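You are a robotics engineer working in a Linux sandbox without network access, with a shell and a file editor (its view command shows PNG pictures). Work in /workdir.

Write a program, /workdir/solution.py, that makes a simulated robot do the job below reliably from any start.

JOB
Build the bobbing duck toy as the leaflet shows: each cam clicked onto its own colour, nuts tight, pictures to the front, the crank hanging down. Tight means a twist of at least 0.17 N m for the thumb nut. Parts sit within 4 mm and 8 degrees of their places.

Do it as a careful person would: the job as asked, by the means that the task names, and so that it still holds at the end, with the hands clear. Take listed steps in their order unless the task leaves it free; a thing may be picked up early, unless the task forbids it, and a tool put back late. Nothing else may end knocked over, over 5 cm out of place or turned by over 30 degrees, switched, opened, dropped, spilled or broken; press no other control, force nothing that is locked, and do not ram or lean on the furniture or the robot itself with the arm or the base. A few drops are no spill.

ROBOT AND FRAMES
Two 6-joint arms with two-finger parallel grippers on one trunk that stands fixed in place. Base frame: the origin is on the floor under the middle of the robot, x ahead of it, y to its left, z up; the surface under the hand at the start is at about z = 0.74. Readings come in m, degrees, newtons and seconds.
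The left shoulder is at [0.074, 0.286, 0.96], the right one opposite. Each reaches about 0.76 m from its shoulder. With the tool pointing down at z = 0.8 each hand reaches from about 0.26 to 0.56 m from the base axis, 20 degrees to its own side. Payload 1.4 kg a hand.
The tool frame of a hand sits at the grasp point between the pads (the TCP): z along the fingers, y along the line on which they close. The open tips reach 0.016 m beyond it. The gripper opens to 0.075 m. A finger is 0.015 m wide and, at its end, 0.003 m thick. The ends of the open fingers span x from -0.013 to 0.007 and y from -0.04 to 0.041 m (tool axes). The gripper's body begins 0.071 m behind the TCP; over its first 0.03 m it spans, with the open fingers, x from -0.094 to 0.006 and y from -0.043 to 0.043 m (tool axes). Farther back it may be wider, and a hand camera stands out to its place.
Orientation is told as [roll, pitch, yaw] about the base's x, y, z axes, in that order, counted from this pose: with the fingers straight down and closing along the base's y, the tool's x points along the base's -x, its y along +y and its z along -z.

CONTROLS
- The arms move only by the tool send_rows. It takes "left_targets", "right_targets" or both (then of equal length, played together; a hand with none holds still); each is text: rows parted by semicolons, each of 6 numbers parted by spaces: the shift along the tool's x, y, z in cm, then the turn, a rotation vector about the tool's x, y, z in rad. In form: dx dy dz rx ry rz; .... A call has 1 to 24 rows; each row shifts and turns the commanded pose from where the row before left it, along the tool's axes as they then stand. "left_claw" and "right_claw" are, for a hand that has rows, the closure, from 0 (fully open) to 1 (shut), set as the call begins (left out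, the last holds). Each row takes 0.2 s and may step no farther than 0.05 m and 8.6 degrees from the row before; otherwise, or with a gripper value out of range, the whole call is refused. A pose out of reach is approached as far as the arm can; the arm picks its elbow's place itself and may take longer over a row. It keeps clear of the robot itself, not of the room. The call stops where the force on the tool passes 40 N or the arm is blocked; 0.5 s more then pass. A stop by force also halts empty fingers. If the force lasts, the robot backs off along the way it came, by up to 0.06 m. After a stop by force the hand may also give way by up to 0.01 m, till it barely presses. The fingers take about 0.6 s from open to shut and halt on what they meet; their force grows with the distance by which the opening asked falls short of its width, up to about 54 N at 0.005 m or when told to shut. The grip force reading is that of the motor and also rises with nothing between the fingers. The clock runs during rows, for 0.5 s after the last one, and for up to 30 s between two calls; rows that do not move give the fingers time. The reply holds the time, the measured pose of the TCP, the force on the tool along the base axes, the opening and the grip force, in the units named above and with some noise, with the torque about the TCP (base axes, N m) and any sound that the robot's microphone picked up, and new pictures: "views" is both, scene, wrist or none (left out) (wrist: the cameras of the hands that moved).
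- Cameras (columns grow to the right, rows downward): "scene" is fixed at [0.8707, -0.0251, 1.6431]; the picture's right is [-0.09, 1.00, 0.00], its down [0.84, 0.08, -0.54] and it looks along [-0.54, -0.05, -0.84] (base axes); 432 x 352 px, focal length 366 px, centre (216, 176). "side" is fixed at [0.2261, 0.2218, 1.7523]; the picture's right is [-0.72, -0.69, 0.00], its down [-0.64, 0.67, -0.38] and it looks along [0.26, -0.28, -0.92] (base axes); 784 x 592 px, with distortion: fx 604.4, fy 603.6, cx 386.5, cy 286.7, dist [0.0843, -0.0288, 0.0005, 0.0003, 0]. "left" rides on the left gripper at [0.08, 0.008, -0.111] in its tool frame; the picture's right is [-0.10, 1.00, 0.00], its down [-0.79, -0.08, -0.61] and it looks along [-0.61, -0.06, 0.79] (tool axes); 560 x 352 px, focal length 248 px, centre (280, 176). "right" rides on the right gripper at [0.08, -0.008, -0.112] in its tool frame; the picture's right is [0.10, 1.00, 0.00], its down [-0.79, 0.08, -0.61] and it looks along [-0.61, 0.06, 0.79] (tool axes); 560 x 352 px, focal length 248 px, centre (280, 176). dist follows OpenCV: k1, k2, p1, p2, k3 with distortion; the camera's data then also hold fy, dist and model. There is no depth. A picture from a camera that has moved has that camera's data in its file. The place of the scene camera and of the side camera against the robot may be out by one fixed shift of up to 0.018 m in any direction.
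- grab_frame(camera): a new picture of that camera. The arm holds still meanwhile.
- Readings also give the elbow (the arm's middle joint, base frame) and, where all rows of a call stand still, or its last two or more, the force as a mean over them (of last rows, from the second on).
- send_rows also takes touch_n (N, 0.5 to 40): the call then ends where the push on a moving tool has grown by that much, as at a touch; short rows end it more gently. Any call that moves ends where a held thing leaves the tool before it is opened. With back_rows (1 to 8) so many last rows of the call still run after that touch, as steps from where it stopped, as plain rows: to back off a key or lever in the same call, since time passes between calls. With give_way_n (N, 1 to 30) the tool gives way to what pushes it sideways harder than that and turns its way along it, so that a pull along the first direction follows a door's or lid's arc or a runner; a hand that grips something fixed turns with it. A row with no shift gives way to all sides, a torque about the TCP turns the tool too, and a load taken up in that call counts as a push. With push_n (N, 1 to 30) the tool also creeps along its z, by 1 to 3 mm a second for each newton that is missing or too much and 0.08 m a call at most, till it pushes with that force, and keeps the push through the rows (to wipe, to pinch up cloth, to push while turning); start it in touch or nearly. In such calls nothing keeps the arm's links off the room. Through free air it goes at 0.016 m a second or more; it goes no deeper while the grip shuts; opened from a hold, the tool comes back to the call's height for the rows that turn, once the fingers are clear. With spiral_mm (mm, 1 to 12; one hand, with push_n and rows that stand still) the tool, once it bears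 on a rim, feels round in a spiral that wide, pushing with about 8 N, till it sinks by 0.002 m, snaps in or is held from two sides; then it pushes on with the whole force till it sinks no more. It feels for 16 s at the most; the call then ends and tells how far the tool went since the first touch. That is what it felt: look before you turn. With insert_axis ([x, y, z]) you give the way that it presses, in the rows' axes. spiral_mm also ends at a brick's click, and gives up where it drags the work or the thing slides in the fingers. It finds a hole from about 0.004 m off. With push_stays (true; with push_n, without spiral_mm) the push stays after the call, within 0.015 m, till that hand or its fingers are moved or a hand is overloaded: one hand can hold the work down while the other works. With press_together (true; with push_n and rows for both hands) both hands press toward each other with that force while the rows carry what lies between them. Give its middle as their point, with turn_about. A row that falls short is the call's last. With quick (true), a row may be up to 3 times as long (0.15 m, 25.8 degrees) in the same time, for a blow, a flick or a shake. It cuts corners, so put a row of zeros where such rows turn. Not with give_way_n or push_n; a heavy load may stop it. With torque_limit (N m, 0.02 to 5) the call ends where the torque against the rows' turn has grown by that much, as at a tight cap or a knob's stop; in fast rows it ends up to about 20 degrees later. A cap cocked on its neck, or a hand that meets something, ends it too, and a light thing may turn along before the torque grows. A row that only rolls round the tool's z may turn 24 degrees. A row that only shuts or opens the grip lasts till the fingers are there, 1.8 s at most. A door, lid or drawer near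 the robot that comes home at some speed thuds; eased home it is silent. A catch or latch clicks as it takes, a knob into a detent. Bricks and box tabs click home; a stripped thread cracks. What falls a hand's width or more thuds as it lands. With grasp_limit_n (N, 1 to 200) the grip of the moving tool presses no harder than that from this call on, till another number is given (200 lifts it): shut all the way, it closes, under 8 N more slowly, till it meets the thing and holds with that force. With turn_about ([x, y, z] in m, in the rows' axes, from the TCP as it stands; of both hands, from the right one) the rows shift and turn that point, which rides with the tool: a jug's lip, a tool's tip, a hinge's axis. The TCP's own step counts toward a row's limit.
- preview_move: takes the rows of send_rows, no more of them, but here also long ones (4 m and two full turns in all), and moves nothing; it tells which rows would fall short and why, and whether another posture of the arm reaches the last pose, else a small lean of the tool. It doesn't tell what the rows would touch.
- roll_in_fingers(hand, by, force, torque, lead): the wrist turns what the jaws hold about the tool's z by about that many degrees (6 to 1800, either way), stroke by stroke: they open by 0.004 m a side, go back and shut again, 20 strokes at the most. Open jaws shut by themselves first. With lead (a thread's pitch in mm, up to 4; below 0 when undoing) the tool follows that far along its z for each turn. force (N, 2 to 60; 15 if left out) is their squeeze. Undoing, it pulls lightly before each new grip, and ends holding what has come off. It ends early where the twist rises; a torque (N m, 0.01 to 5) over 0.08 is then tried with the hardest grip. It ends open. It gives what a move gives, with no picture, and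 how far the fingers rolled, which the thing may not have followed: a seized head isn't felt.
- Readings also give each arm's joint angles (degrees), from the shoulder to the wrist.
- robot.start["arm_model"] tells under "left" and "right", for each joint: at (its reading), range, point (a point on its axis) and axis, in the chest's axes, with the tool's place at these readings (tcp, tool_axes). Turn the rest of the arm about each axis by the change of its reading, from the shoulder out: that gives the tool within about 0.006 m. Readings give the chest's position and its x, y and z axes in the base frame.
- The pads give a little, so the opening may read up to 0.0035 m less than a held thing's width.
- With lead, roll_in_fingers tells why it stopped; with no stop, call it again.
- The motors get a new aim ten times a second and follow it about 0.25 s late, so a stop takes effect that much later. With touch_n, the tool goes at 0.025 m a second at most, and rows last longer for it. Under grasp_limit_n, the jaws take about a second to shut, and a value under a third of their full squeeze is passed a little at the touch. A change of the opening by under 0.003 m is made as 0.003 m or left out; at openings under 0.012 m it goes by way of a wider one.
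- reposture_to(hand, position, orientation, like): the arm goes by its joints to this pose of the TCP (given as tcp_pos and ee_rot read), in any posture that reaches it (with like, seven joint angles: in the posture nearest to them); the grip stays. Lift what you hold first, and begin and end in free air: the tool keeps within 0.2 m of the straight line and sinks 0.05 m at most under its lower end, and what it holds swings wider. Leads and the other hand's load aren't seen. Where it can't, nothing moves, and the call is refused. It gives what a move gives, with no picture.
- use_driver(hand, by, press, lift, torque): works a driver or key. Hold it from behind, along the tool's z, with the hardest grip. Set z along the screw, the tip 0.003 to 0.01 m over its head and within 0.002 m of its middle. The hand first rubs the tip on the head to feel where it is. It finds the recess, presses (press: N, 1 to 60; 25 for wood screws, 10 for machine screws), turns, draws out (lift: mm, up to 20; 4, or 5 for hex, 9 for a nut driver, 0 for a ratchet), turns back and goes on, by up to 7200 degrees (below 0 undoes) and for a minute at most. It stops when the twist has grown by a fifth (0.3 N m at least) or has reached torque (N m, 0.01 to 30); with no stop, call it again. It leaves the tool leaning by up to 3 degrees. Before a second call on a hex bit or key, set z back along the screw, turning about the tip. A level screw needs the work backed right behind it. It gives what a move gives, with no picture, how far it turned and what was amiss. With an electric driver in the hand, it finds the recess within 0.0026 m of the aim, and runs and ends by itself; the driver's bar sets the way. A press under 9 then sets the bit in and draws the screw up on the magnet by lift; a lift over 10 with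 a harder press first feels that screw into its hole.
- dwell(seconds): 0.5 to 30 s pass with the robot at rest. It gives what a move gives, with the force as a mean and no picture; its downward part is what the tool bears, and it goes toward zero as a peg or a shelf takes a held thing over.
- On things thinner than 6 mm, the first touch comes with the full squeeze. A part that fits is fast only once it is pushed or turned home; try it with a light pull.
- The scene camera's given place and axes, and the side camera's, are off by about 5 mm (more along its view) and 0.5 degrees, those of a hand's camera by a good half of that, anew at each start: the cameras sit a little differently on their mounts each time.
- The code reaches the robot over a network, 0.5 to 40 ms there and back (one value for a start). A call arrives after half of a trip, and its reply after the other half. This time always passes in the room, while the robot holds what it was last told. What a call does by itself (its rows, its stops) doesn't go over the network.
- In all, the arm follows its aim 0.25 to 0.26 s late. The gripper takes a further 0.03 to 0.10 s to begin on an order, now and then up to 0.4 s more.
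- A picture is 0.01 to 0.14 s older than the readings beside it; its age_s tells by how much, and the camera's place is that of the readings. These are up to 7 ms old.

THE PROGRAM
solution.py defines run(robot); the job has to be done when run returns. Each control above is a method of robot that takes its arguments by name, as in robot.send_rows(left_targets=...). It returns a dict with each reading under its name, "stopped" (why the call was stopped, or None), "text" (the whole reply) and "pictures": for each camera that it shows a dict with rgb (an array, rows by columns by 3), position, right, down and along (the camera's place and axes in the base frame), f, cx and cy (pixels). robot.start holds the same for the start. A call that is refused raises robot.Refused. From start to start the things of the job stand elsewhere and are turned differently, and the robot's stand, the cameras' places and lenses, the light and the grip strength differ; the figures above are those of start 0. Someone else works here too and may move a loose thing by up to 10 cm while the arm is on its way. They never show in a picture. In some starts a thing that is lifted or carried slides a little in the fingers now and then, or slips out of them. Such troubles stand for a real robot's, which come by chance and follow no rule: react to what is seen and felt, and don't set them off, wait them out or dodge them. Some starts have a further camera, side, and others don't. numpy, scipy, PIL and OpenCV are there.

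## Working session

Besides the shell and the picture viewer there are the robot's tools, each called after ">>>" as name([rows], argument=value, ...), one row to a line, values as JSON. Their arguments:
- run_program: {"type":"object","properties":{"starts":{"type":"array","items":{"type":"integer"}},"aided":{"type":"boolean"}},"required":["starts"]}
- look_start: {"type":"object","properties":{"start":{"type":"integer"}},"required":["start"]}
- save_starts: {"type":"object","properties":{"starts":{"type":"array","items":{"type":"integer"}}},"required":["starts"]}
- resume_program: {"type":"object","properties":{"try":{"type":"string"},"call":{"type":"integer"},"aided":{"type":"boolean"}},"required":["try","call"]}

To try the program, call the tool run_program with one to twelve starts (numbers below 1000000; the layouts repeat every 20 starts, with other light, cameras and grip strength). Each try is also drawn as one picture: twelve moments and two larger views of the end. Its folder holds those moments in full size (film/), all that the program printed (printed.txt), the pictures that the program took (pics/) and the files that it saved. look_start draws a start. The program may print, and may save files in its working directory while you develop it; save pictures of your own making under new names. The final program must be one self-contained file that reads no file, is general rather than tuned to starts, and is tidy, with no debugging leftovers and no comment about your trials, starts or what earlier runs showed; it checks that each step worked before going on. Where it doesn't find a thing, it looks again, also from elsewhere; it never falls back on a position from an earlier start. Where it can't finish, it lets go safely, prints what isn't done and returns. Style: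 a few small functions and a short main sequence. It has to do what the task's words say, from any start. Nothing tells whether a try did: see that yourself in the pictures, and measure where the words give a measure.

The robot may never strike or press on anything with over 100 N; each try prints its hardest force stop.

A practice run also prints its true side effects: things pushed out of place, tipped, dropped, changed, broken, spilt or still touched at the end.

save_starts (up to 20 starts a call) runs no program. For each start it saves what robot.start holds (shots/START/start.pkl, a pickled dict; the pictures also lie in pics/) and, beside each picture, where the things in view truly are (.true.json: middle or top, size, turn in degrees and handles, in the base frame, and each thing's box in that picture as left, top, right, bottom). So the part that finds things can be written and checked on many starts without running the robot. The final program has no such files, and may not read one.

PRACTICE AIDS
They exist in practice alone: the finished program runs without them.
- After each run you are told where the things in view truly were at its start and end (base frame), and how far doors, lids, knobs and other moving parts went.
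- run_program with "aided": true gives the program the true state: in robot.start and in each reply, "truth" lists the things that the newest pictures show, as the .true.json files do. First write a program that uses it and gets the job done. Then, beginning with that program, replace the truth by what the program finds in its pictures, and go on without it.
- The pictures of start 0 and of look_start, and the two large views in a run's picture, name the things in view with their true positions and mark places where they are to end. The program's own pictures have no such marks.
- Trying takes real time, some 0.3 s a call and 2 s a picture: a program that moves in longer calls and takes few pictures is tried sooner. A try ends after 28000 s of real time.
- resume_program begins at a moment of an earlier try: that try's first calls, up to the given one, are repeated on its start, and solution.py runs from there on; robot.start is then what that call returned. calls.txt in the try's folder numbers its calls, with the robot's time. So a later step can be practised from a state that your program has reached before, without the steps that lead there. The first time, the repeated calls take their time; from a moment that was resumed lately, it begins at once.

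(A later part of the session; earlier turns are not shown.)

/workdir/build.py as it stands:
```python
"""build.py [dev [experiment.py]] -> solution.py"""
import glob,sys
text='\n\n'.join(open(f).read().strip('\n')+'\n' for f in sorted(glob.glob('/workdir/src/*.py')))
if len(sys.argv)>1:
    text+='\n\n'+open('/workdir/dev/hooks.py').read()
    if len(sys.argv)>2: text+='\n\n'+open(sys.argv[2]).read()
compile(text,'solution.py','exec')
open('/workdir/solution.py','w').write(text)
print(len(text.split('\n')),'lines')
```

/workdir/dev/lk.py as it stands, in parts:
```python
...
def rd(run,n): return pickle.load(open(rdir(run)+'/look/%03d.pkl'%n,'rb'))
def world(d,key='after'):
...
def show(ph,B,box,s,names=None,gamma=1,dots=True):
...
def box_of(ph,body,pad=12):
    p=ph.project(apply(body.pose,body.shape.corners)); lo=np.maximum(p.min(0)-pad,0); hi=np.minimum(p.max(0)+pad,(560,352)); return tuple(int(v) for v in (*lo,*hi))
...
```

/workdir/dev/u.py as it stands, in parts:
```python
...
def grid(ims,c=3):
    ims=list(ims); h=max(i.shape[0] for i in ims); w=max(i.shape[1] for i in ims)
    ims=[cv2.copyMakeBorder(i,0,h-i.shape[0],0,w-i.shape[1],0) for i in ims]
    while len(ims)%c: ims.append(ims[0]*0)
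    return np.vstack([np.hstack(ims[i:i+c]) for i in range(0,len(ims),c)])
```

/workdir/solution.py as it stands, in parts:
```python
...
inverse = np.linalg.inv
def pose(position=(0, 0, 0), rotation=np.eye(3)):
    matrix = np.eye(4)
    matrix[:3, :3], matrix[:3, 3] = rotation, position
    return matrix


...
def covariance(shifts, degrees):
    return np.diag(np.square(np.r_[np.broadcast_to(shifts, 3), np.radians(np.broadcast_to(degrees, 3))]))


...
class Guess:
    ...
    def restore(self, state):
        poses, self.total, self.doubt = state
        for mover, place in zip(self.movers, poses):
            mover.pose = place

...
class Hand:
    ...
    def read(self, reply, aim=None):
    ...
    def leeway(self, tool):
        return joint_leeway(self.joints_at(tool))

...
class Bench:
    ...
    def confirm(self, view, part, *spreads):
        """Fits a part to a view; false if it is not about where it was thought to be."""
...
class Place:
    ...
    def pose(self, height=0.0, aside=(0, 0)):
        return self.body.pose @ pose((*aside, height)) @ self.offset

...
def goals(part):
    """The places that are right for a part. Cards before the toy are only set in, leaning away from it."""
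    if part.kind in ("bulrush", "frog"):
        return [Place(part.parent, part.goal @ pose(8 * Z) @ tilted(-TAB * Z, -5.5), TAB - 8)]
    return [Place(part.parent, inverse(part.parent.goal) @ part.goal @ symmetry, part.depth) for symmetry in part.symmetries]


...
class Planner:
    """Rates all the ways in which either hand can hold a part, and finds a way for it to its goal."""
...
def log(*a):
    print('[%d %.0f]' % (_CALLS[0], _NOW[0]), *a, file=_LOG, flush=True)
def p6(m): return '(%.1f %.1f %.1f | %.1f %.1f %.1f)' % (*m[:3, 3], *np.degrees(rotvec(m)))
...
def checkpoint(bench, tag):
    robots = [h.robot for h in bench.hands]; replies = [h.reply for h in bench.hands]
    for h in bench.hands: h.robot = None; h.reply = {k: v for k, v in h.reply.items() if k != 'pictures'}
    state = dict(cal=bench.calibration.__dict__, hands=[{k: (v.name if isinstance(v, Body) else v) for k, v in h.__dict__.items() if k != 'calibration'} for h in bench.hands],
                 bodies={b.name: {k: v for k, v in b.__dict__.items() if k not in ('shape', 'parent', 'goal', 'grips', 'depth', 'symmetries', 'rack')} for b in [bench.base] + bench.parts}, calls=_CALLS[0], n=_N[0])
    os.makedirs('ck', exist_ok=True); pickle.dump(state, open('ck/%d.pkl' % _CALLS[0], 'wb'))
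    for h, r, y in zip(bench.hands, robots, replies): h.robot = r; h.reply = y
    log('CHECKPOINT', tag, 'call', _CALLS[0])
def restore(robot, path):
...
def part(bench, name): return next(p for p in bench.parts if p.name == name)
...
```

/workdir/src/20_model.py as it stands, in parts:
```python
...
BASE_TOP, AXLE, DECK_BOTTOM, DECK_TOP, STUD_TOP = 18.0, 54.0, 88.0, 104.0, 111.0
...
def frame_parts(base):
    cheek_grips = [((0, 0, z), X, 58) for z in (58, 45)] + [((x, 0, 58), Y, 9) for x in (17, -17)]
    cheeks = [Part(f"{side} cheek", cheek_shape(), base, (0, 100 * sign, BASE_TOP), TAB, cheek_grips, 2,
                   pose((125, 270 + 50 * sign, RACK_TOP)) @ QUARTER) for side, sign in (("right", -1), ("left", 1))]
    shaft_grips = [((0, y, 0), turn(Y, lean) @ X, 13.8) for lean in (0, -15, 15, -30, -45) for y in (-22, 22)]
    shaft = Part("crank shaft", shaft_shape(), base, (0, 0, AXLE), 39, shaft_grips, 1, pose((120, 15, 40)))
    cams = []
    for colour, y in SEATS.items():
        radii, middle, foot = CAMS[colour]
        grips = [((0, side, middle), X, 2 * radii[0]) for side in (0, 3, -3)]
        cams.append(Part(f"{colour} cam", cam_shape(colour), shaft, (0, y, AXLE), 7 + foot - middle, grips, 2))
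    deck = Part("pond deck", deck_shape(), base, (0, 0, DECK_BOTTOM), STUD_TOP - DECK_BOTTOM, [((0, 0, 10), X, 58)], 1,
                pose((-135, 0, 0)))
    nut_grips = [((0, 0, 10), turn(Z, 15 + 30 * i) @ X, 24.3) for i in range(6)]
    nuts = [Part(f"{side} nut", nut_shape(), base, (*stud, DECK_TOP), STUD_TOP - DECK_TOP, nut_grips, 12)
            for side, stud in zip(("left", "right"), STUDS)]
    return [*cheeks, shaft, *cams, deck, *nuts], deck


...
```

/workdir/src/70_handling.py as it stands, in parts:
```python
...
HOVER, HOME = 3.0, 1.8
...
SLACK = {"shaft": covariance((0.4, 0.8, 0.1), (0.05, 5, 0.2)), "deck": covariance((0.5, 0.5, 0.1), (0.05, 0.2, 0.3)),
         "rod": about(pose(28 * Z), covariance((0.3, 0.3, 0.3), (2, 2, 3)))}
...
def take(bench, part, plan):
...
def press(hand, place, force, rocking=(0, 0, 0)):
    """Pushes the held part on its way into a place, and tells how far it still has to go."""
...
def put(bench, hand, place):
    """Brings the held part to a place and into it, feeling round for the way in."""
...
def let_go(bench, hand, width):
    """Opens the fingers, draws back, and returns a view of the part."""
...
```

```bash
cd /workdir; cat src/70_handling.py dev/hooks.py exp/e9.py dev/lk.py dev/lib.py
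```

```text
# ------------------------------------------------------------------ handling

HOVER, HOME = 3.0, 1.8
PECKS = [(0, 0), (0, 0)] + [tuple(turn(Z, angle)[:2, 0] * radius) for radius, angles in (
    (1.0, (90, 270, 0, 180)), (0, (0,)), (1.7, (45, 225, 135, 315)), (2.4, (90, 270, 0, 180))) for angle in angles]
SLACK = {"shaft": covariance((0.4, 0.8, 0.1), (0.05, 5, 0.2)), "deck": covariance((0.5, 0.5, 0.1), (0.05, 0.2, 0.3)),
         "rod": about(pose(28 * Z), covariance((0.3, 0.3, 0.3), (2, 2, 3)))}
PUSHES = {"cam": (10, 20, 30), "nut": (4,), "deck": (4, 8), "shaft": (4, 8), "rod": (4, 8)}


def approach(bench, hand, target, watch, gap):
    """Comes to within a gap of a target, which may shift with each look."""
    way = bench.come_near(hand, target())
    length = np.linalg.norm(way)
    watch(bench.look(hand))
    if np.linalg.norm(hand.miss(shifted(target(), way), PAD)[0][:2]) > 2.5:
        hand.line(shifted(target(), way))
    for left in [length / 2] * int(length > 50) + [min(gap, length)]:
        hand.line(shifted(target(), way * left / max(length, 1)), 8)
        watch(bench.look(hand))


def take(bench, part, plan):
    hand = plan.hand

    def watch(view):
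        if not bench.confirm(view, part):
            if not bench.search(view, part):
                part.pose = None
            raise Trouble(f"the {part.name} is not where it was")

    hand.set_opening(plan.width + SPARE_OPENING)
    approach(bench, hand, lambda: part.pose @ plan.approach, watch, 5)
    hand.line(part.pose @ plan.approach, 3)
    hand.settle(part.pose @ plan.approach, within=1.1, tries=3)
    hand.set_opening(0)
    if not max(plan.width - 4.5, 0.3) < hand.width < plan.width + 2:
        hand.set_opening(plan.width + SPARE_OPENING)
        raise Trouble(f"the {part.name} was missed")
    hand.hold(part, plan.grasp)
    part.mounted = False
    hand.line(shifted(hand.tool(), 22 * Z), 5)


def press(hand, place, force, rocking=(0, 0, 0)):
    """Pushes the held part on its way into a place, and tells how far it still has to go."""
    part, tip = hand.held, inverse(hand.grasp)[:3, 3]
    way = -place.body.pose[:3, 2]
    target = shifted(nudged(part.pose, np.r_[0, 0, 0, np.radians(rocking)]), way * np.clip(place.height(part), 0, 8))
    hand.push(target @ hand.grasp, force * way, tip)
    return place.height(part)


def slide_in(hand, place, aside):
    """Lowers the held part from over its place, and pushes it home if it has entered."""
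    part = hand.held
    height, before = place.height(part), np.inf
    while height > HOME and before - height > 4:
        hand.line(place.pose(max(height - 12, -4), aside) @ hand.grasp, 3)
        height, before = place.height(part), height
    if height > HOME:
        height = press(hand, place, 3)
    if height > max(place.depth - (8 if part.kind == "shaft" else 2.5), HOME):
        return False
    for force in PUSHES.get(part.kind, (8, 15, 22)):
        for rocking in ((0, 0, 0), (1.5, 0, 0), (-1.5, 0, 0), (0, 1.5, 0), (0, -1.5, 0)):
            if press(hand, place, force, rocking) < HOME:
                return True
    return False


def put(bench, hand, place):
    """Brings the held part to a place and into it, feeling round for the way in."""
    def watch(view):
        if isinstance(place.body, Part):
            bench.confirm(view, place.body, SLACK[place.body.kind])

    def over(aside=(0, 0)):
        return place.pose(place.depth + HOVER, aside) @ hand.grasp

    approach(bench, hand, over, watch, 1)
    for aside in PECKS:
        hand.settle(over(aside), inverse(hand.grasp)[:3, 3])
        if slide_in(hand, place, aside):
            return
        hand.line(shifted(over(aside), Z), 4)
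        watch(bench.look(hand))
    raise Trouble(f"the {hand.held.name} does not go in")


def let_go(bench, hand, width):
    """Opens the fingers, draws back, and returns a view of the part."""
    hand.relax()
    hand.held = None
    hand.set_opening(width + PARTING)
    hand.line(bench.way_out(hand, hand.tool(), bench.relief()), 6)
    return bench.look(hand)


def survey(bench, hand, wanted):
    """Looks over a hand's side of the mat, from one place after another, until the wanted parts are found."""
    for x, y in ((-60, 270), (20, 270), (-70, 150), (-20, 350), (40, 120), (-60, 20), (50, 0)):
        if all(part.pose is not None for part in wanted):
            return
        tool = pose((x, y * SIDE[hand.side], 135), turn(Y, -5) @ POINTING_DOWN)
        if hand.leeway(tool) > 0:
            bench.come_near(hand, tool)
            view = bench.look(hand)
            for part in sorted(wanted, key=lambda part: part.kind == "nut"):
                if part.pose is None:
                    bench.search(view, part)
# ---- development harness (not part of the final program)
import sys, os, time, pickle, traceback
np.set_printoptions(precision=2, suppress=True, linewidth=200)
_LOG = None; _N = [0]; _T0 = time.time(); _BENCH = [None]; _CALLS = [0]; _NOW = [0.0]
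def log(*a):
    print('[%d %.0f]' % (_CALLS[0], _NOW[0]), *a, file=_LOG, flush=True)
def p6(m): return '(%.1f %.1f %.1f | %.1f %.1f %.1f)' % (*m[:3, 3], *np.degrees(rotvec(m)))
def d6(a, b):
    r = b[:3, :3] @ a[:3, :3].T
    return '(%.1f %.1f %.1f | %.1f %.1f %.1f)' % (*(b[:3, 3] - a[:3, 3]), *np.degrees(rotvec(r)))
def _save(view):
    d = view.record; d.update(after={b.name: b.pose for b in view.bodies if b.pose is not None and not b.name.startswith(('finger', 'palm'))}, camera_after=view.photo.pose)
    os.makedirs('look', exist_ok=True); pickle.dump(d, open('look/%03d.pkl' % d['n'], 'wb'))
_orient = Bench.orient
def _logged_orient(self, hand, photo, lost=False):
    before = hand.tool(); base = self.base.pose; t = time.process_time(); _N[0] += 1; n = _N[0]
    record = dict(n=n, f=photo.focal, call=_CALLS[0], kit=self.calibration.kit, rgb=photo.rgb.astype(np.uint8), camera=photo.pose, side=hand.side, width=hand.width, mount=hand.mount, joints=hand.joints,
                  poses={b.name: b.pose for b in self.bodies()}, held=hand.held and hand.held.name, grasp=hand.first_grasp, spread=self.calibration.tool_spread(hand.side, hand.joints), mounted=[p.name for p in self.mounted()], subjects=[])
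    try: view = _orient(self, hand, photo, lost)
    except Trouble:
        os.makedirs('look', exist_ok=True); pickle.dump(dict(record, after=record['poses'], camera_after=photo.pose), open('look/%03d.pkl' % n, 'wb')); log('LOOK', n, 'BAD'); raise
    view.record = record; _save(view); moved = np.abs(difference(base, self.base.pose) * (1, 1, 1, 57, 57, 57)).max() > 0.5
    log('LOOK', n, hand.side[0], d6(before, hand.tool()), ' '.join('%.2f/%d' % (view.found[b].sum() / max(1, len(view.found[b])), len(view.found[b])) for b in (self.mat, self.racks, self.base)), 'base' + d6(base, self.base.pose) if moved else '', '%.1fs' % (time.process_time() - t) if time.process_time() - t > 1 else '')
    return view
Bench.orient = _logged_orient
_vfit = View.fit
def _logged_vfit(self, guesses, watched, least, tries=1):
    b = watched[0]; before = b.pose; ok = _vfit(self, guesses, watched, least, tries)
    if hasattr(self, 'record'):
        if not _QUIET[0]: log('   fit', b.name, 'ok' if ok else 'NO', '%.2f/%d' % (self.share(b), len(self.found[b])), d6(before, b.pose), 's%.0f' % guesses[0].surprise())
        self.record['subjects'].append((b.name,)); _save(self)
    return ok
View.fit = _logged_vfit
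_QUIET = [False]; _search = Bench.search
def _logged_search(self, view, part):
    _QUIET[0] = True; t = time.process_time(); ok = _search(self, view, part); _QUIET[0] = False; _save(view)
    log('   search', part.name, p6(part.pose) if ok else 'none', '%.1fs' % (time.process_time() - t)); return ok
Bench.search = _logged_search
_REC = []
_send = Hand.send
def _logged_send(self, aims, **options):
    before = self.joints; ok = _send(self, aims, **options); r = self.reply; s = self.side
    _REC.append(dict(call=_CALLS[0], side=s, aims=np.array(aims), before=before, joints=self.joints, force=r[s + '_ft_force'], mean=r.get(s + '_mean force'), torque=r[s + '_wrist_torque'], width=self.width, grip=r[s + '_finger_force'], ok=ok, held=self.held and self.held.name, tool=self.tool(), options=options))
    return ok
Hand.send = _logged_send
def snap(name, hand, bench=None):
    hand.send([hand.aim], views='wrist'); p = hand.reply['pictures'][hand.side]
    pickle.dump(dict(picture=p, camera=hand.tool() @ hand.mount, tool=hand.tool(), width=hand.width, grasp=hand.grasp), open(name + '.pkl', 'wb')); cv2.imwrite(name + '.png', p['rgb'][..., ::-1])
class _Robot:
    def __init__(self, robot): self._r = robot; self.start = robot.start
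    def __getattr__(self, name):
        f = getattr(self._r, name)
        if not callable(f) or isinstance(f, type): return f
        def call(*a, **k):
            r = f(*a, **k); _CALLS[0] += 1; _NOW[0] = r.get('time', _NOW[0])
            if 'out of reach' in r.get('text', ''): log('SHORT', [l for l in r['text'].split('\n') if 'out of reach' in l])
            if r.get('stopped'): log('STOPPED', name, r['stopped'])
            extra = [l for l in r.get('text', '').split('\n') if any(w in l.lower() for w in ('sound', 'heard', 'click', 'thud', 'crack'))]
            if extra: log('SOUND', extra)
            return r
        return call
def checkpoint(bench, tag):
    robots = [h.robot for h in bench.hands]; replies = [h.reply for h in bench.hands]
    for h in bench.hands: h.robot = None; h.reply = {k: v for k, v in h.reply.items() if k != 'pictures'}
    state = dict(cal=bench.calibration.__dict__, hands=[{k: (v.name if isinstance(v, Body) else v) for k, v in h.__dict__.items() if k != 'calibration'} for h in bench.hands],
                 bodies={b.name: {k: v for k, v in b.__dict__.items() if k not in ('shape', 'parent', 'goal', 'grips', 'depth', 'symmetries', 'rack')} for b in [bench.base] + bench.parts}, calls=_CALLS[0], n=_N[0])
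    os.makedirs('ck', exist_ok=True); pickle.dump(state, open('ck/%d.pkl' % _CALLS[0], 'wb'))
    for h, r, y in zip(bench.hands, robots, replies): h.robot = r; h.reply = y
    log('CHECKPOINT', tag, 'call', _CALLS[0])
def restore(robot, path):
    state = pickle.load(open(path, 'rb')); init = Hand.__init__
    Hand.__init__ = lambda self, robot, side, calibration: setattr(self, 'calibration', calibration)
    bench = Bench(robot); Hand.__init__ = init
    bench.calibration.__dict__.update(state['cal']); named = {b.name: b for b in [bench.base] + bench.parts}
    for name, d in state['bodies'].items():
        d = dict(d); d.pop('goal', None); named[name].__dict__.update(d)
    for h, d in zip(bench.hands, state['hands']):
        h.__dict__.update(d); h.robot = robot; h.held = named.get(h.held)
    _CALLS[0] = state['calls']; _N[0] = state['n']
    return bench
def part(bench, name): return next(p for p in bench.parts if p.name == name)
_main = globals().get('run')
def run(robot):
    global _LOG
    _LOG = open('log.txt', 'w')
    try: (globals().get('experiment') or _main)(_Robot(robot))
    except Exception:
        log(traceback.format_exc()); print(traceback.format_exc()[-600:])
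    pickle.dump(_REC, open('sends.pkl', 'wb'))
    log('END real %.0f cpu %.0f' % (time.time() - _T0, time.process_time()))
def _where(hand, place):
    P = inverse(place.pose()) @ hand.held.pose; return p6(P)
def _wrap(name, before=None, after=None):
    f = globals()[name]
    def g(*a, **k):
        if before: log(name, before(*a, **k))
        r = f(*a, **k)
        if after: log(name, '->', after(r, *a, **k))
        return r
    globals()[name] = g
_wrap('take', lambda b, p, pl: '%s %s w%.0f lean %.0f leeway %.0f' % (p.name, pl.hand.side, pl.width, np.degrees(np.arccos(-(p.pose @ pl.approach)[2, 2].clip(-1, 1))), pl.hand.leeway(p.pose @ pl.approach)),
      lambda r, b, p, pl: 'width %.1f/%.1f grasp off %s' % (pl.hand.held_width, pl.hand.width, p6(inverse(pl.grasp) @ pl.hand.grasp)))
_wrap('slide_in', lambda h, pl, aside: '%s from %s' % (np.round(aside, 1), _where(h, pl)), lambda r, h, pl, aside: '%s %s' % (r, _where(h, pl)))
_press = press
def press(hand, place, force, *a):
    before = _where(hand, place); r = _press(hand, place, force, *a); log('   press', force, a, before, '->', _where(hand, place), hand.reply[hand.side + '_ft_force']); return r
def do(b,p):
    plan=Planner(b,p).plan(); take(b,p,plan); checkpoint(b,'held '+p.name)
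    put(b,plan.hand,plan.place); v=let_go(b,plan.hand,plan.width); p.mounted=True
    b.confirm(v,p,SLACK.get(p.kind,covariance((.5,.5,1),(2,2,1)))); log('DONE',p.name,p6(inverse(plan.place.pose())@p.pose)); checkpoint(b,'done '+p.name)
def experiment(robot):
    b=Bench(robot); L,R=b.hands
    b.park(L); b.find_kit(R); survey(b,R,b.parts); b.park(R); b.find_kit(L); checkpoint(b,'surveyed')
    for p in b.parts[:4]: do(b,p)
"""lk.py RUN N [x0 y0 x1 y1 scale] : zoom of a look with the fitted model's edge points"""
from lib import *; from view import *; import glob
G=load(); globals().update(G)
np.set_printoptions(precision=2,suppress=True,linewidth=200)
def rdir(run):
    r,_,s=str(run).partition(':'); return sorted(glob.glob('/workdir/runs/%03d_start%s'%(int(r),s or '*')))[0]
def rd(run,n): return pickle.load(open(rdir(run)+'/look/%03d.pkl'%n,'rb'))
def world(d,key='after'):
    base=Body('base',base_shape()); B={p.name:p for p in kit_parts(base)}
    B['mat']=Body('mat',Shape().box(np.mean(MAT_X),0,np.ptp(MAT_X),np.ptp(MAT_Y),-3,0,'mat')); B['racks']=Body('racks',racks_shape()); B['base']=base
    for k,b in B.items(): b.pose=d[key].get(k)
    B={k:b for k,b in B.items() if b.pose is not None}
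    ph=Photo(dict(rgb=d['rgb'],f=d.get('f',248.),cx=280,cy=176),d['camera_after' if key=='after' else 'camera']); tool=ph.pose@inverse(d['mount'])
    B['palm']=Body('palm',PALM,tool)
    for s,sh in FINGERS.items(): B['finger %d'%s]=Body('finger %d'%s,sh,tool@pose(s*d['width']/2*Y))
    return ph,B
def show(ph,B,box,s,names=None,gamma=1,dots=True):
    im=zoom(ph.rgb,*box,s,0,gamma)
    if dots:
        D=Drawing(ph,list(B.values()))
        for k,b in B.items():
            if names and k not in names or k in('mat','palm'): continue
            e=Edges(D,b,3,2.5)
            if len(e.points):
                for p,ok in zip(e.pixels,e.found()): cv2.circle(im,tuple(int(v) for v in np.round(((p+.5-box[:2])*s-.5)*8)),8,(255,0,255) if ok else (0,0,255),-1,cv2.LINE_AA,3)
    return im
def box_of(ph,body,pad=12):
    p=ph.project(apply(body.pose,body.shape.corners)); lo=np.maximum(p.min(0)-pad,0); hi=np.minimum(p.max(0)+pad,(560,352)); return tuple(int(v) for v in (*lo,*hi))
if __name__=='__main__':
    ims=[]
    for a in sys.argv[2].split(','):
        d=rd(sys.argv[1],int(a)); ph,B=world(d)
        if len(sys.argv)>5: box=tuple(map(int,sys.argv[3:7])); s=float(sys.argv[7])
        else: box=box_of(ph,B[sys.argv[3] if len(sys.argv)>3 else d['subjects'][0][0]],16); s=min(500/(box[2]-box[0]),500/(box[3]-box[1]))
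        ims+=[show(ph,B,box,s)] if ',' in sys.argv[2] else [show(ph,B,box,s,dots=False),show(ph,B,box,s)]
    cv2.imwrite('/workdir/tmp/a.png',grid(ims,min(len(ims),3)))
import glob,sys,pickle,time
sys.path.insert(0,'/workdir/dev')
def load(upto='99'):
    g={}
    for f in sorted(glob.glob('/workdir/src/*.py')):
        if f.split('/')[-1][:2]<=upto: exec(compile(open(f).read(),f,'exec'),g)
    return g
```

```bash
cd /workdir; cat runs/025_start0/log.txt | tail -60; ls runs/025_start0 runs/025_start0/film; ls tmp | head -50
```

```text
[62 122]    fit left cheek ok 0.89/191 (0.7 0.8 0.7 | 1.1 -0.4 0.1) s4
[64 124] LOOK 18 l (0.4 0.7 -0.3 | 0.1 -0.0 0.1) 0.99/415 0.93/76 0.98/227  
[64 124]    fit left cheek ok 0.89/189 (0.6 -0.8 0.9 | -0.3 -0.3 -0.0) s4
[65 125] slide_in [0 0] from (-0.1 0.4 16.9 | -0.1 -0.0 -0.0)
[68 130]    press 8 ((0, 0, 0),) (0.3 0.0 -1.2 | 0.0 0.1 -0.0) -> (0.4 0.0 -1.1 | 0.0 0.0 -0.1) [-2.1, 1.1, 6.7]
[68 130] slide_in -> True (0.4 0.0 -1.1 | 0.0 0.0 -0.1)
[72 135] LOOK 19 l (0.3 0.2 -0.1 | 0.0 -0.0 0.1) 0.99/328 0.94/70 0.99/296  
[72 135]    fit left cheek ok 0.92/137 (0.4 0.2 0.3 | -0.1 0.2 -0.2) s1
[72 135] DONE left cheek (0.3 -0.5 -0.4 | -0.1 0.3 -0.2)
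[72 135] CHECKPOINT done left cheek call 72
[72 135] take crank shaft right w14 lean 30 leeway 8
[77 149] LOOK 20 r (-0.5 0.0 0.8 | -0.3 -0.1 0.0) 0.95/250 1.00/53 0.99/315 base(0.3 -0.5 0.0 | 0.0 0.0 0.1) 
[77 149]    fit crank shaft ok 0.90/117 (0.1 0.3 0.0 | -0.0 0.0 0.0) s0
[79 152] LOOK 21 r (0.0 0.6 0.5 | 0.0 -0.0 0.0) 0.94/247 0.98/112 0.99/306  
[79 152]    fit crank shaft ok 0.94/198 (0.0 -0.3 0.1 | -0.1 -0.0 -0.1) s1
[82 156] take -> width 12.8/12.8 grasp off (-0.3 0.0 -0.5 | 0.0 0.2 0.0)
[82 156] CHECKPOINT held crank shaft call 82
[84 160] LOOK 22 r (-0.2 0.1 0.2 | -0.1 -0.1 0.0) 1.00/283 0.98/109 0.94/196  
[84 160]    fit crank shaft ok 0.90/196 (0.1 0.0 0.6 | 0.1 -0.0 0.2) s2
[87 163] LOOK 23 r (0.5 -0.5 0.3 | -0.1 -0.1 -0.1) 0.99/329 0.96/107 0.97/202  
[87 163]    fit crank shaft ok 0.90/196 (0.1 -0.0 0.5 | 0.0 -0.0 0.2) s2
[88 164] slide_in [0 0] from (0.5 -0.2 41.9 | -0.1 -0.1 0.1)
[93 172]    press 4 ((0, 0, 0),) (-0.7 -0.8 -0.4 | -0.1 0.0 -0.1) -> (-0.3 -0.8 -0.6 | -0.2 -0.0 -0.1) [-2.4, -0.5, 4.4]
[93 172] slide_in -> True (-0.3 -0.8 -0.6 | -0.2 -0.0 -0.1)
[97 177] LOOK 24 r (-0.5 0.0 -0.3 | -0.0 0.1 0.0) 0.99/331 0.92/97 0.99/165  
[97 177]    fit crank shaft ok 0.84/124 (-0.7 0.2 0.0 | 0.0 -0.4 -0.1) s2
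[97 177] DONE crank shaft (-0.8 -0.0 -0.3 | -0.1 -0.5 -0.1)
[97 177] CHECKPOINT done crank shaft call 97
[97 177] take red cam right w36 lean 20 leeway 8
[100 184] LOOK 25 r (2.6 1.1 0.6 | 0.7 -0.8 -0.2) 0.86/796 0.85/122 1.00/35  
[100 184]    fit red cam ok 0.92/67 (0.1 0.3 0.0 | -0.0 -0.0 0.6) s0
[103 188] LOOK 26 r (0.3 -0.1 -0.0 | 0.1 -0.1 -0.0) 0.84/730 0.95/92 0.86/37  
[103 188]    fit red cam ok 0.91/86 (-0.1 0.2 0.0 | -0.0 0.0 0.3) s0
[107 193] take -> width 34.8/34.8 grasp off (-0.2 0.0 -0.4 | 0.0 -0.0 0.0)
[107 193] CHECKPOINT held red cam call 107
[109 198] LOOK 27 r (-1.7 -2.9 -2.5 | -1.2 0.0 0.0) 0.99/393 0.98/122 0.99/186 base(0.3 0.6 0.0 | 0.0 0.0 -0.0) 
[109 198]    fit red cam ok 0.89/66 (0.1 0.0 0.3 | -0.2 0.0 0.0) s1
[109 198]    fit crank shaft ok 0.89/133 (-0.2 -0.5 -0.0 | 0.0 1.0 0.0) s1
[112 202] LOOK 28 r (0.0 -0.0 0.1 | -0.1 -0.0 -0.0) 1.00/404 0.96/112 0.99/205  
[112 202]    fit red cam ok 0.87/64 (0.1 0.0 0.2 | -0.2 -0.0 0.0) s1
[112 202]    fit crank shaft ok 0.90/116 (-0.1 -0.0 0.0 | 0.0 0.8 0.0) s0
[115 204] slide_in [0 0] from (-0.5 -0.3 18.5 | -0.0 -0.0 0.0)
[118 209]    press 3 () (0.1 0.8 10.7 | 0.0 -0.1 -0.1) -> (0.3 1.1 10.5 | 0.0 -0.1 -0.1) [-4.0, -3.6, 4.4]
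[119 210]    press 10 ((0, 0, 0),) (0.3 1.1 10.5 | 0.0 -0.1 -0.1) -> (0.5 1.2 10.5 | 0.1 -0.2 -0.2) [-3.3, -2.1, 13.1]
[120 211]    press 10 ((1.5, 0, 0),) (0.5 1.2 10.5 | 0.1 -0.2 -0.2) -> (0.3 1.6 10.5 | 1.0 -0.5 -0.2) [1.7, 0.8, 14.0]
[121 212]    press 10 ((-1.5, 0, 0),) (0.3 1.6 10.5 | 1.0 -0.5 -0.2) -> (0.4 2.0 10.3 | 0.4 -0.3 -0.1) [-1.8, -2.4, 12.0]
[122 214]    press 10 ((0, 1.5, 0),) (0.4 2.0 10.3 | 0.4 -0.3 -0.1) -> (0.9 1.9 10.5 | 0.3 0.2 -0.2) [-2.9, -1.6, 12.9]
[123 215]    press 10 ((0, -1.5, 0),) (0.9 1.9 10.5 | 0.3 0.2 -0.2) -> (0.5 2.3 10.4 | 0.8 -0.7 -0.3) [1.7, -0.2, 13.8]
[124 216]    press 20 ((0, 0, 0),) (0.5 2.3 10.4 | 0.8 -0.7 -0.3) -> (0.2 2.1 10.2 | 0.7 -0.7 -0.3) [-0.9, 0.3, 21.9]
[125 217]    press 20 ((1.5, 0, 0),) (0.2 2.1 10.2 | 0.7 -0.7 -0.3) -> (0.4 6.8 3.7 | 2.6 -0.8 0.1) [1.0, 1.5, 21.4]
[126 218]    press 20 ((-1.5, 0, 0),) (0.4 6.8 3.7 | 2.6 -0.8 0.1) -> (-0.1 8.4 3.9 | 1.9 -0.4 0.3) [-1.5, -1.6, 21.7]
[127 219]    press 20 ((0, 1.5, 0),) (-0.1 8.4 3.9 | 1.9 -0.4 0.3) -> (0.4 8.2 3.6 | 1.4 0.4 0.4) [-1.4, -0.3, 21.7]
[128 220]    press 20 ((0, -1.5, 0),) (0.4 8.2 3.6 | 1.4 0.4 0.4) -> (-0.2 8.3 3.1 | 1.5 -0.5 0.6) [0.5, 0.8, 21.6]
[129 222]    press 30 ((0, 0, 0),) (-0.2 8.3 3.1 | 1.5 -0.5 0.6) -> (-2.7 6.3 -3.5 | 0.8 0.2 1.1) [1.0, 0.1, 27.2]
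[129 222] slide_in -> True (-2.7 6.3 -3.5 | 0.8 0.2 1.1)
[133 228] LOOK 29 r (0.7 -1.1 -0.3 | -0.1 0.0 -0.2) 0.99/335 0.98/170 0.96/166  
[133 228]    fit red cam NO 0.33/55 (0.0 0.0 0.0 | 0.0 0.0 0.0) s0
[133 228] DONE red cam (-0.0 8.8 2.3 | 1.6 -0.4 1.1)
[133 228] CHECKPOINT done red cam call 133
[133 228] END real 248 cpu 27
runs/025_start0:
calls.txt
ck
film
film.png
log.txt
look
pics
printed.txt
sends.pkl
solution.py

runs/025_start0/film:
00_0s.png
01_22s.png
02_32s.png
03_54s.png
04_72s.png
05_85s.png
06_105s.png
07_121s.png
08_147s.png
09_174s.png
10_198s.png
11_228s.png
a.png
a.py
b.png
m.png
m2.png
mont.py
t.py
t2.py
t3.py
```

View /workdir/start0/pics/000_side.png

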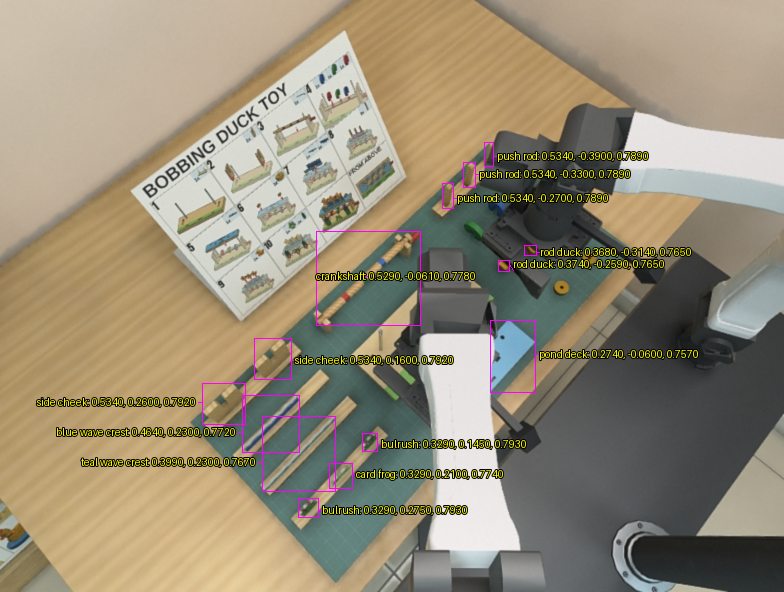

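```bash
cd /workdir/dev; python3 - <<'E'
from lk import *
ims=[]
for n in (25,26,28):
    d=rd(25,n); ph,B=world(d)
    box=box_of(ph,B['red cam'],22); s=min(420/(box[2]-box[0]),420/(box[3]-box[1]))
    ims.append(show(ph,B,box,s,dots=False))
for n in (25,26,28):
    d=rd(25,n); ph,B=world(d)
    box=box_of(ph,B['red cam'],22); s=min(420/(box[2]-box[0]),420/(box[3]-box[1]))
    ims.append(show(ph,B,box,s))
cv2.imwrite('/workdir/tmp/a.png',grid(ims,3))
E
```

```text
(no output)
```

View /workdir/tmp/a.png

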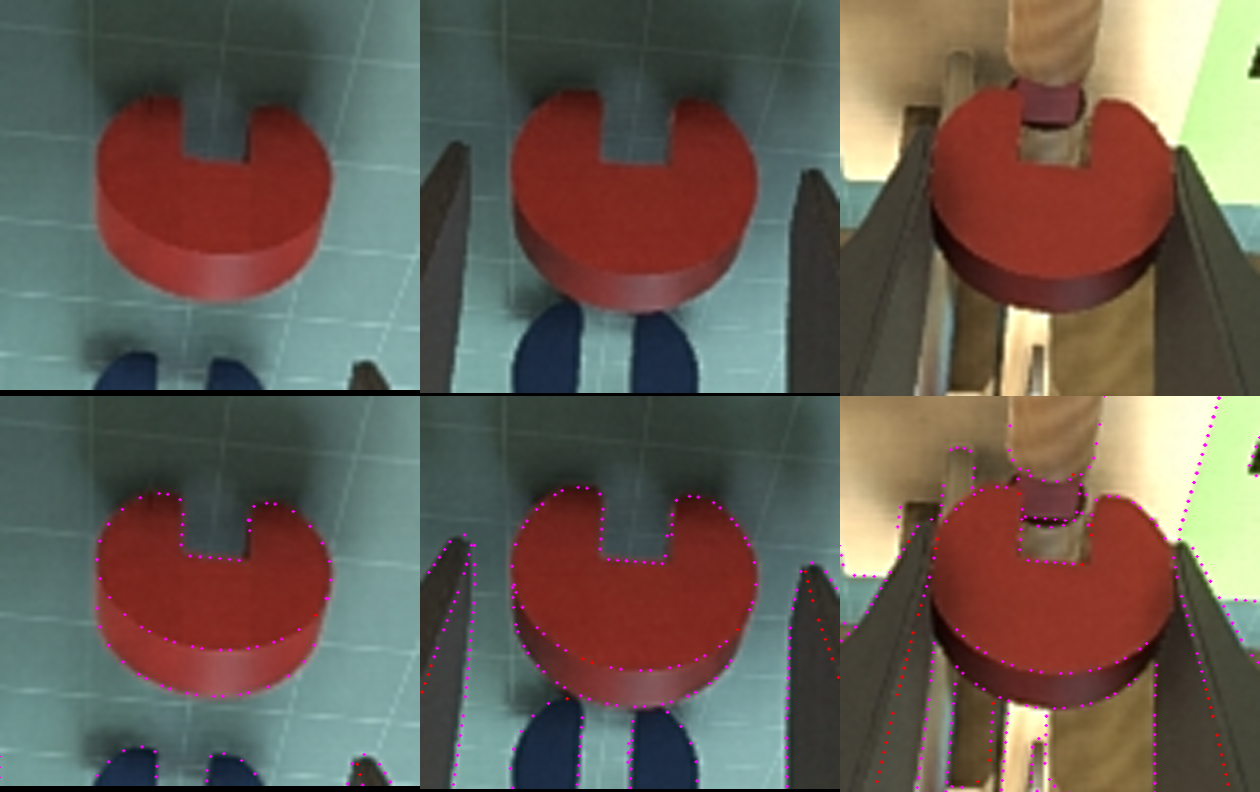

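```bash
cd /workdir/dev; python3 - <<'E'
from lk import *
ims=[]
for n,nm in ((29,'red cam'),(27,'red cam')):
    d=rd(25,n); ph,B=world(d)
    box=box_of(ph,B[nm],40); s=min(520/(box[2]-box[0]),520/(box[3]-box[1]))
    ims.append(show(ph,B,box,s,dots=False))
cv2.imwrite('/workdir/tmp/a.png',grid(ims,2))
E
cat ../runs/025_start0/calls.txt | tail -22 | cut -c1-200; ls ../runs/004_start0 | head -20
```

```text
112 201.6 s send_rows
113 202.8 s send_rows
114 203.5 s send_rows
115 204.3 s send_rows
116 206.0 s send_rows
117 207.8 s send_rows
118 208.9 s send_rows
119 210.1 s send_rows
120 211.2 s send_rows
121 212.4 s send_rows
122 213.6 s send_rows
123 214.7 s send_rows
124 215.9 s send_rows
125 217.0 s send_rows
126 218.2 s send_rows
127 219.3 s send_rows
128 220.5 s send_rows
129 221.7 s send_rows
130 223.0 s send_rows
131 224.1 s send_rows
132 227.2 s send_rows
133 228.0 s send_rows
calls.txt
film
film.png
pics
printed.txt
rec.pkl
solution.py
```

View /workdir/tmp/a.png

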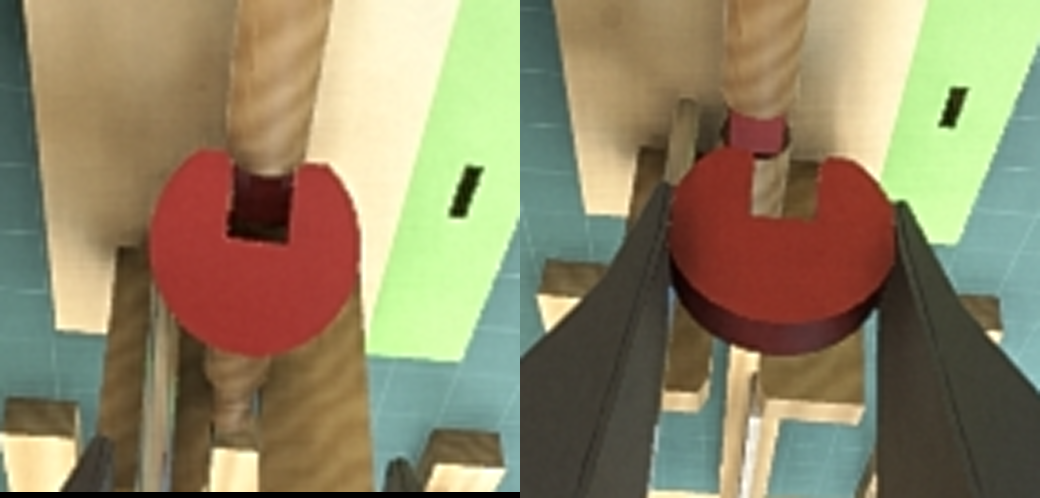

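```bash
cd /workdir; python3 - <<'E'
import re
p='src/20_model.py'; s=open(p).read()
s=s.replace("(0, y, AXLE), 7 + foot - middle, grips, 2))","(0, y, AXLE), 5 + foot - middle, grips, 2))")
open(p,'w').write(s)
p='src/70_handling.py'; s=open(p).read()
s=s.replace('''PUSHES = {"cam": (10, 20, 30),''','''ENTRIES = {"shaft": 8, "cam": 5.5}
PUSHES = {"cam": (8, 14, 20, 26, 32),''')
s=s.replace('''place.depth - (8 if part.kind == "shaft" else 2.5), HOME)''','''place.depth - ENTRIES.get(part.kind, 2.5), HOME)''')
s=s.replace('''        for rocking in ((0, 0, 0), (1.5, 0, 0), (-1.5, 0, 0), (0, 1.5, 0), (0, -1.5, 0)):
''','''        for rocking in ((0, 0, 0), (1.5, 0, 0), (-1.5, 0, 0), (0, 1.5, 0), (0, -1.5, 0))[:1 if part.kind == "cam" else 5]:
''')
open(p,'w').write(s)
E
cat > exp/e10.py <<'E'
def do(b,p):
    if not any(h.held is p for h in b.hands):
        plan=Planner(b,p).plan(); take(b,p,plan); checkpoint(b,'held '+p.name); hand,place,width=plan.hand,plan.place,plan.width
    else:
        hand=[h for h in b.hands if h.held is p][0]; width=hand.width+1
        place=max(goals(p),key=lambda pl: hand.leeway(pl.pose()@hand.grasp))
    put(b,hand,place)
    if p.kind=='cam':
        for f in (8,14,20,26,32):
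            press(hand,place,f); log(hand.reply['text'][-300:] if f==32 else '')
    v=let_go(b,hand,width); p.mounted=True
    b.confirm(v,p,SLACK.get(p.kind,covariance((.5,.5,1),(2,2,1)))); log('DONE',p.name,p6(inverse(place.pose())@p.pose)); checkpoint(b,'done '+p.name)
def experiment(robot):
    b=restore(robot,'/workdir/runs/025_start0/ck/107.pkl'); L,R=b.hands
    for p in b.parts[3:7]: do(b,p)
E
python3 build.py dev exp/e10.py && python3 -c "import runpy; runpy.run_path('solution.py')"
```

```text
1733 lines
```

>>> resume_program(try="025_start0", call=107)

```text
start 0: the program ran to its end; ended at 383 s after 139 calls; force stops 0; side effects: none; picture: runs/026_start0/film.png
truly, at the start (base frame, m): side cheek middle [0.534, 0.26, 0.792], turned -90.0 degrees; side cheek middle [0.534, 0.16, 0.792], turned -90.0 degrees; crankshaft middle [0.529, -0.061, 0.778], turned -90.0 degrees; pond deck middle [0.274, -0.06, 0.757], turned -90.0 degrees; push rod middle [0.534, -0.27, 0.789], turned -90.0 degrees; rod duck middle [0.374, -0.259, 0.765], turned -90.0 degrees; push rod middle [0.534, -0.33, 0.789], turned -90.0 degrees; rod duck middle [0.368, -0.314, 0.765], turned 160.0 degrees; push rod middle [0.534, -0.39, 0.789], turned -90.0 degrees; rod duck middle [0.374, -0.403, 0.765], turned -90.0 degrees; teal wave crest middle [0.399, 0.23, 0.767], turned -90.0 degrees; blue wave crest middle [0.464, 0.23, 0.772], turned -90.0 degrees; bulrush middle [0.329, 0.275, 0.793], turned -90.0 degrees; bulrush middle [0.329, 0.145, 0.793], turned -90.0 degrees; card frog middle [0.329, 0.21, 0.774], turned -90.0 degrees; red cam middle [0.459, -0.395, 0.765], turned -90.0 degrees
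truly, at the end (base frame, m): side cheek middle [0.438, 0.042, 0.795], turned 178.0 degrees; side cheek middle [0.429, -0.157, 0.795], turned 178.0 degrees; crankshaft middle [0.433, -0.074, 0.792], turned -93.0 degrees; pond deck middle [0.433, -0.058, 0.845], turned -93.0 degrees; push rod middle [0.535, -0.27, 0.789], turned -90.0 degrees; rod duck middle [0.375, -0.259, 0.765], turned -90.0 degrees; push rod middle [0.535, -0.33, 0.789], turned -90.0 degrees; rod duck middle [0.368, -0.314, 0.765], turned 160.0 degrees; push rod middle [0.535, -0.39, 0.789], turned -90.0 degrees; rod duck middle [0.375, -0.403, 0.765], turned -90.0 degrees; teal wave crest middle [0.4, 0.23, 0.767], turned -90.0 degrees; blue wave crest middle [0.465, 0.23, 0.772], turned -90.0 degrees; bulrush middle [0.33, 0.275, 0.793], turned -90.0 degrees; bulrush middle [0.33, 0.145, 0.793], turned -90.0 degrees; card frog middle [0.33, 0.21, 0.774], turned -90.0 degrees; red cam middle [0.401, -0.009, 0.783], turned -106.0 degrees
```

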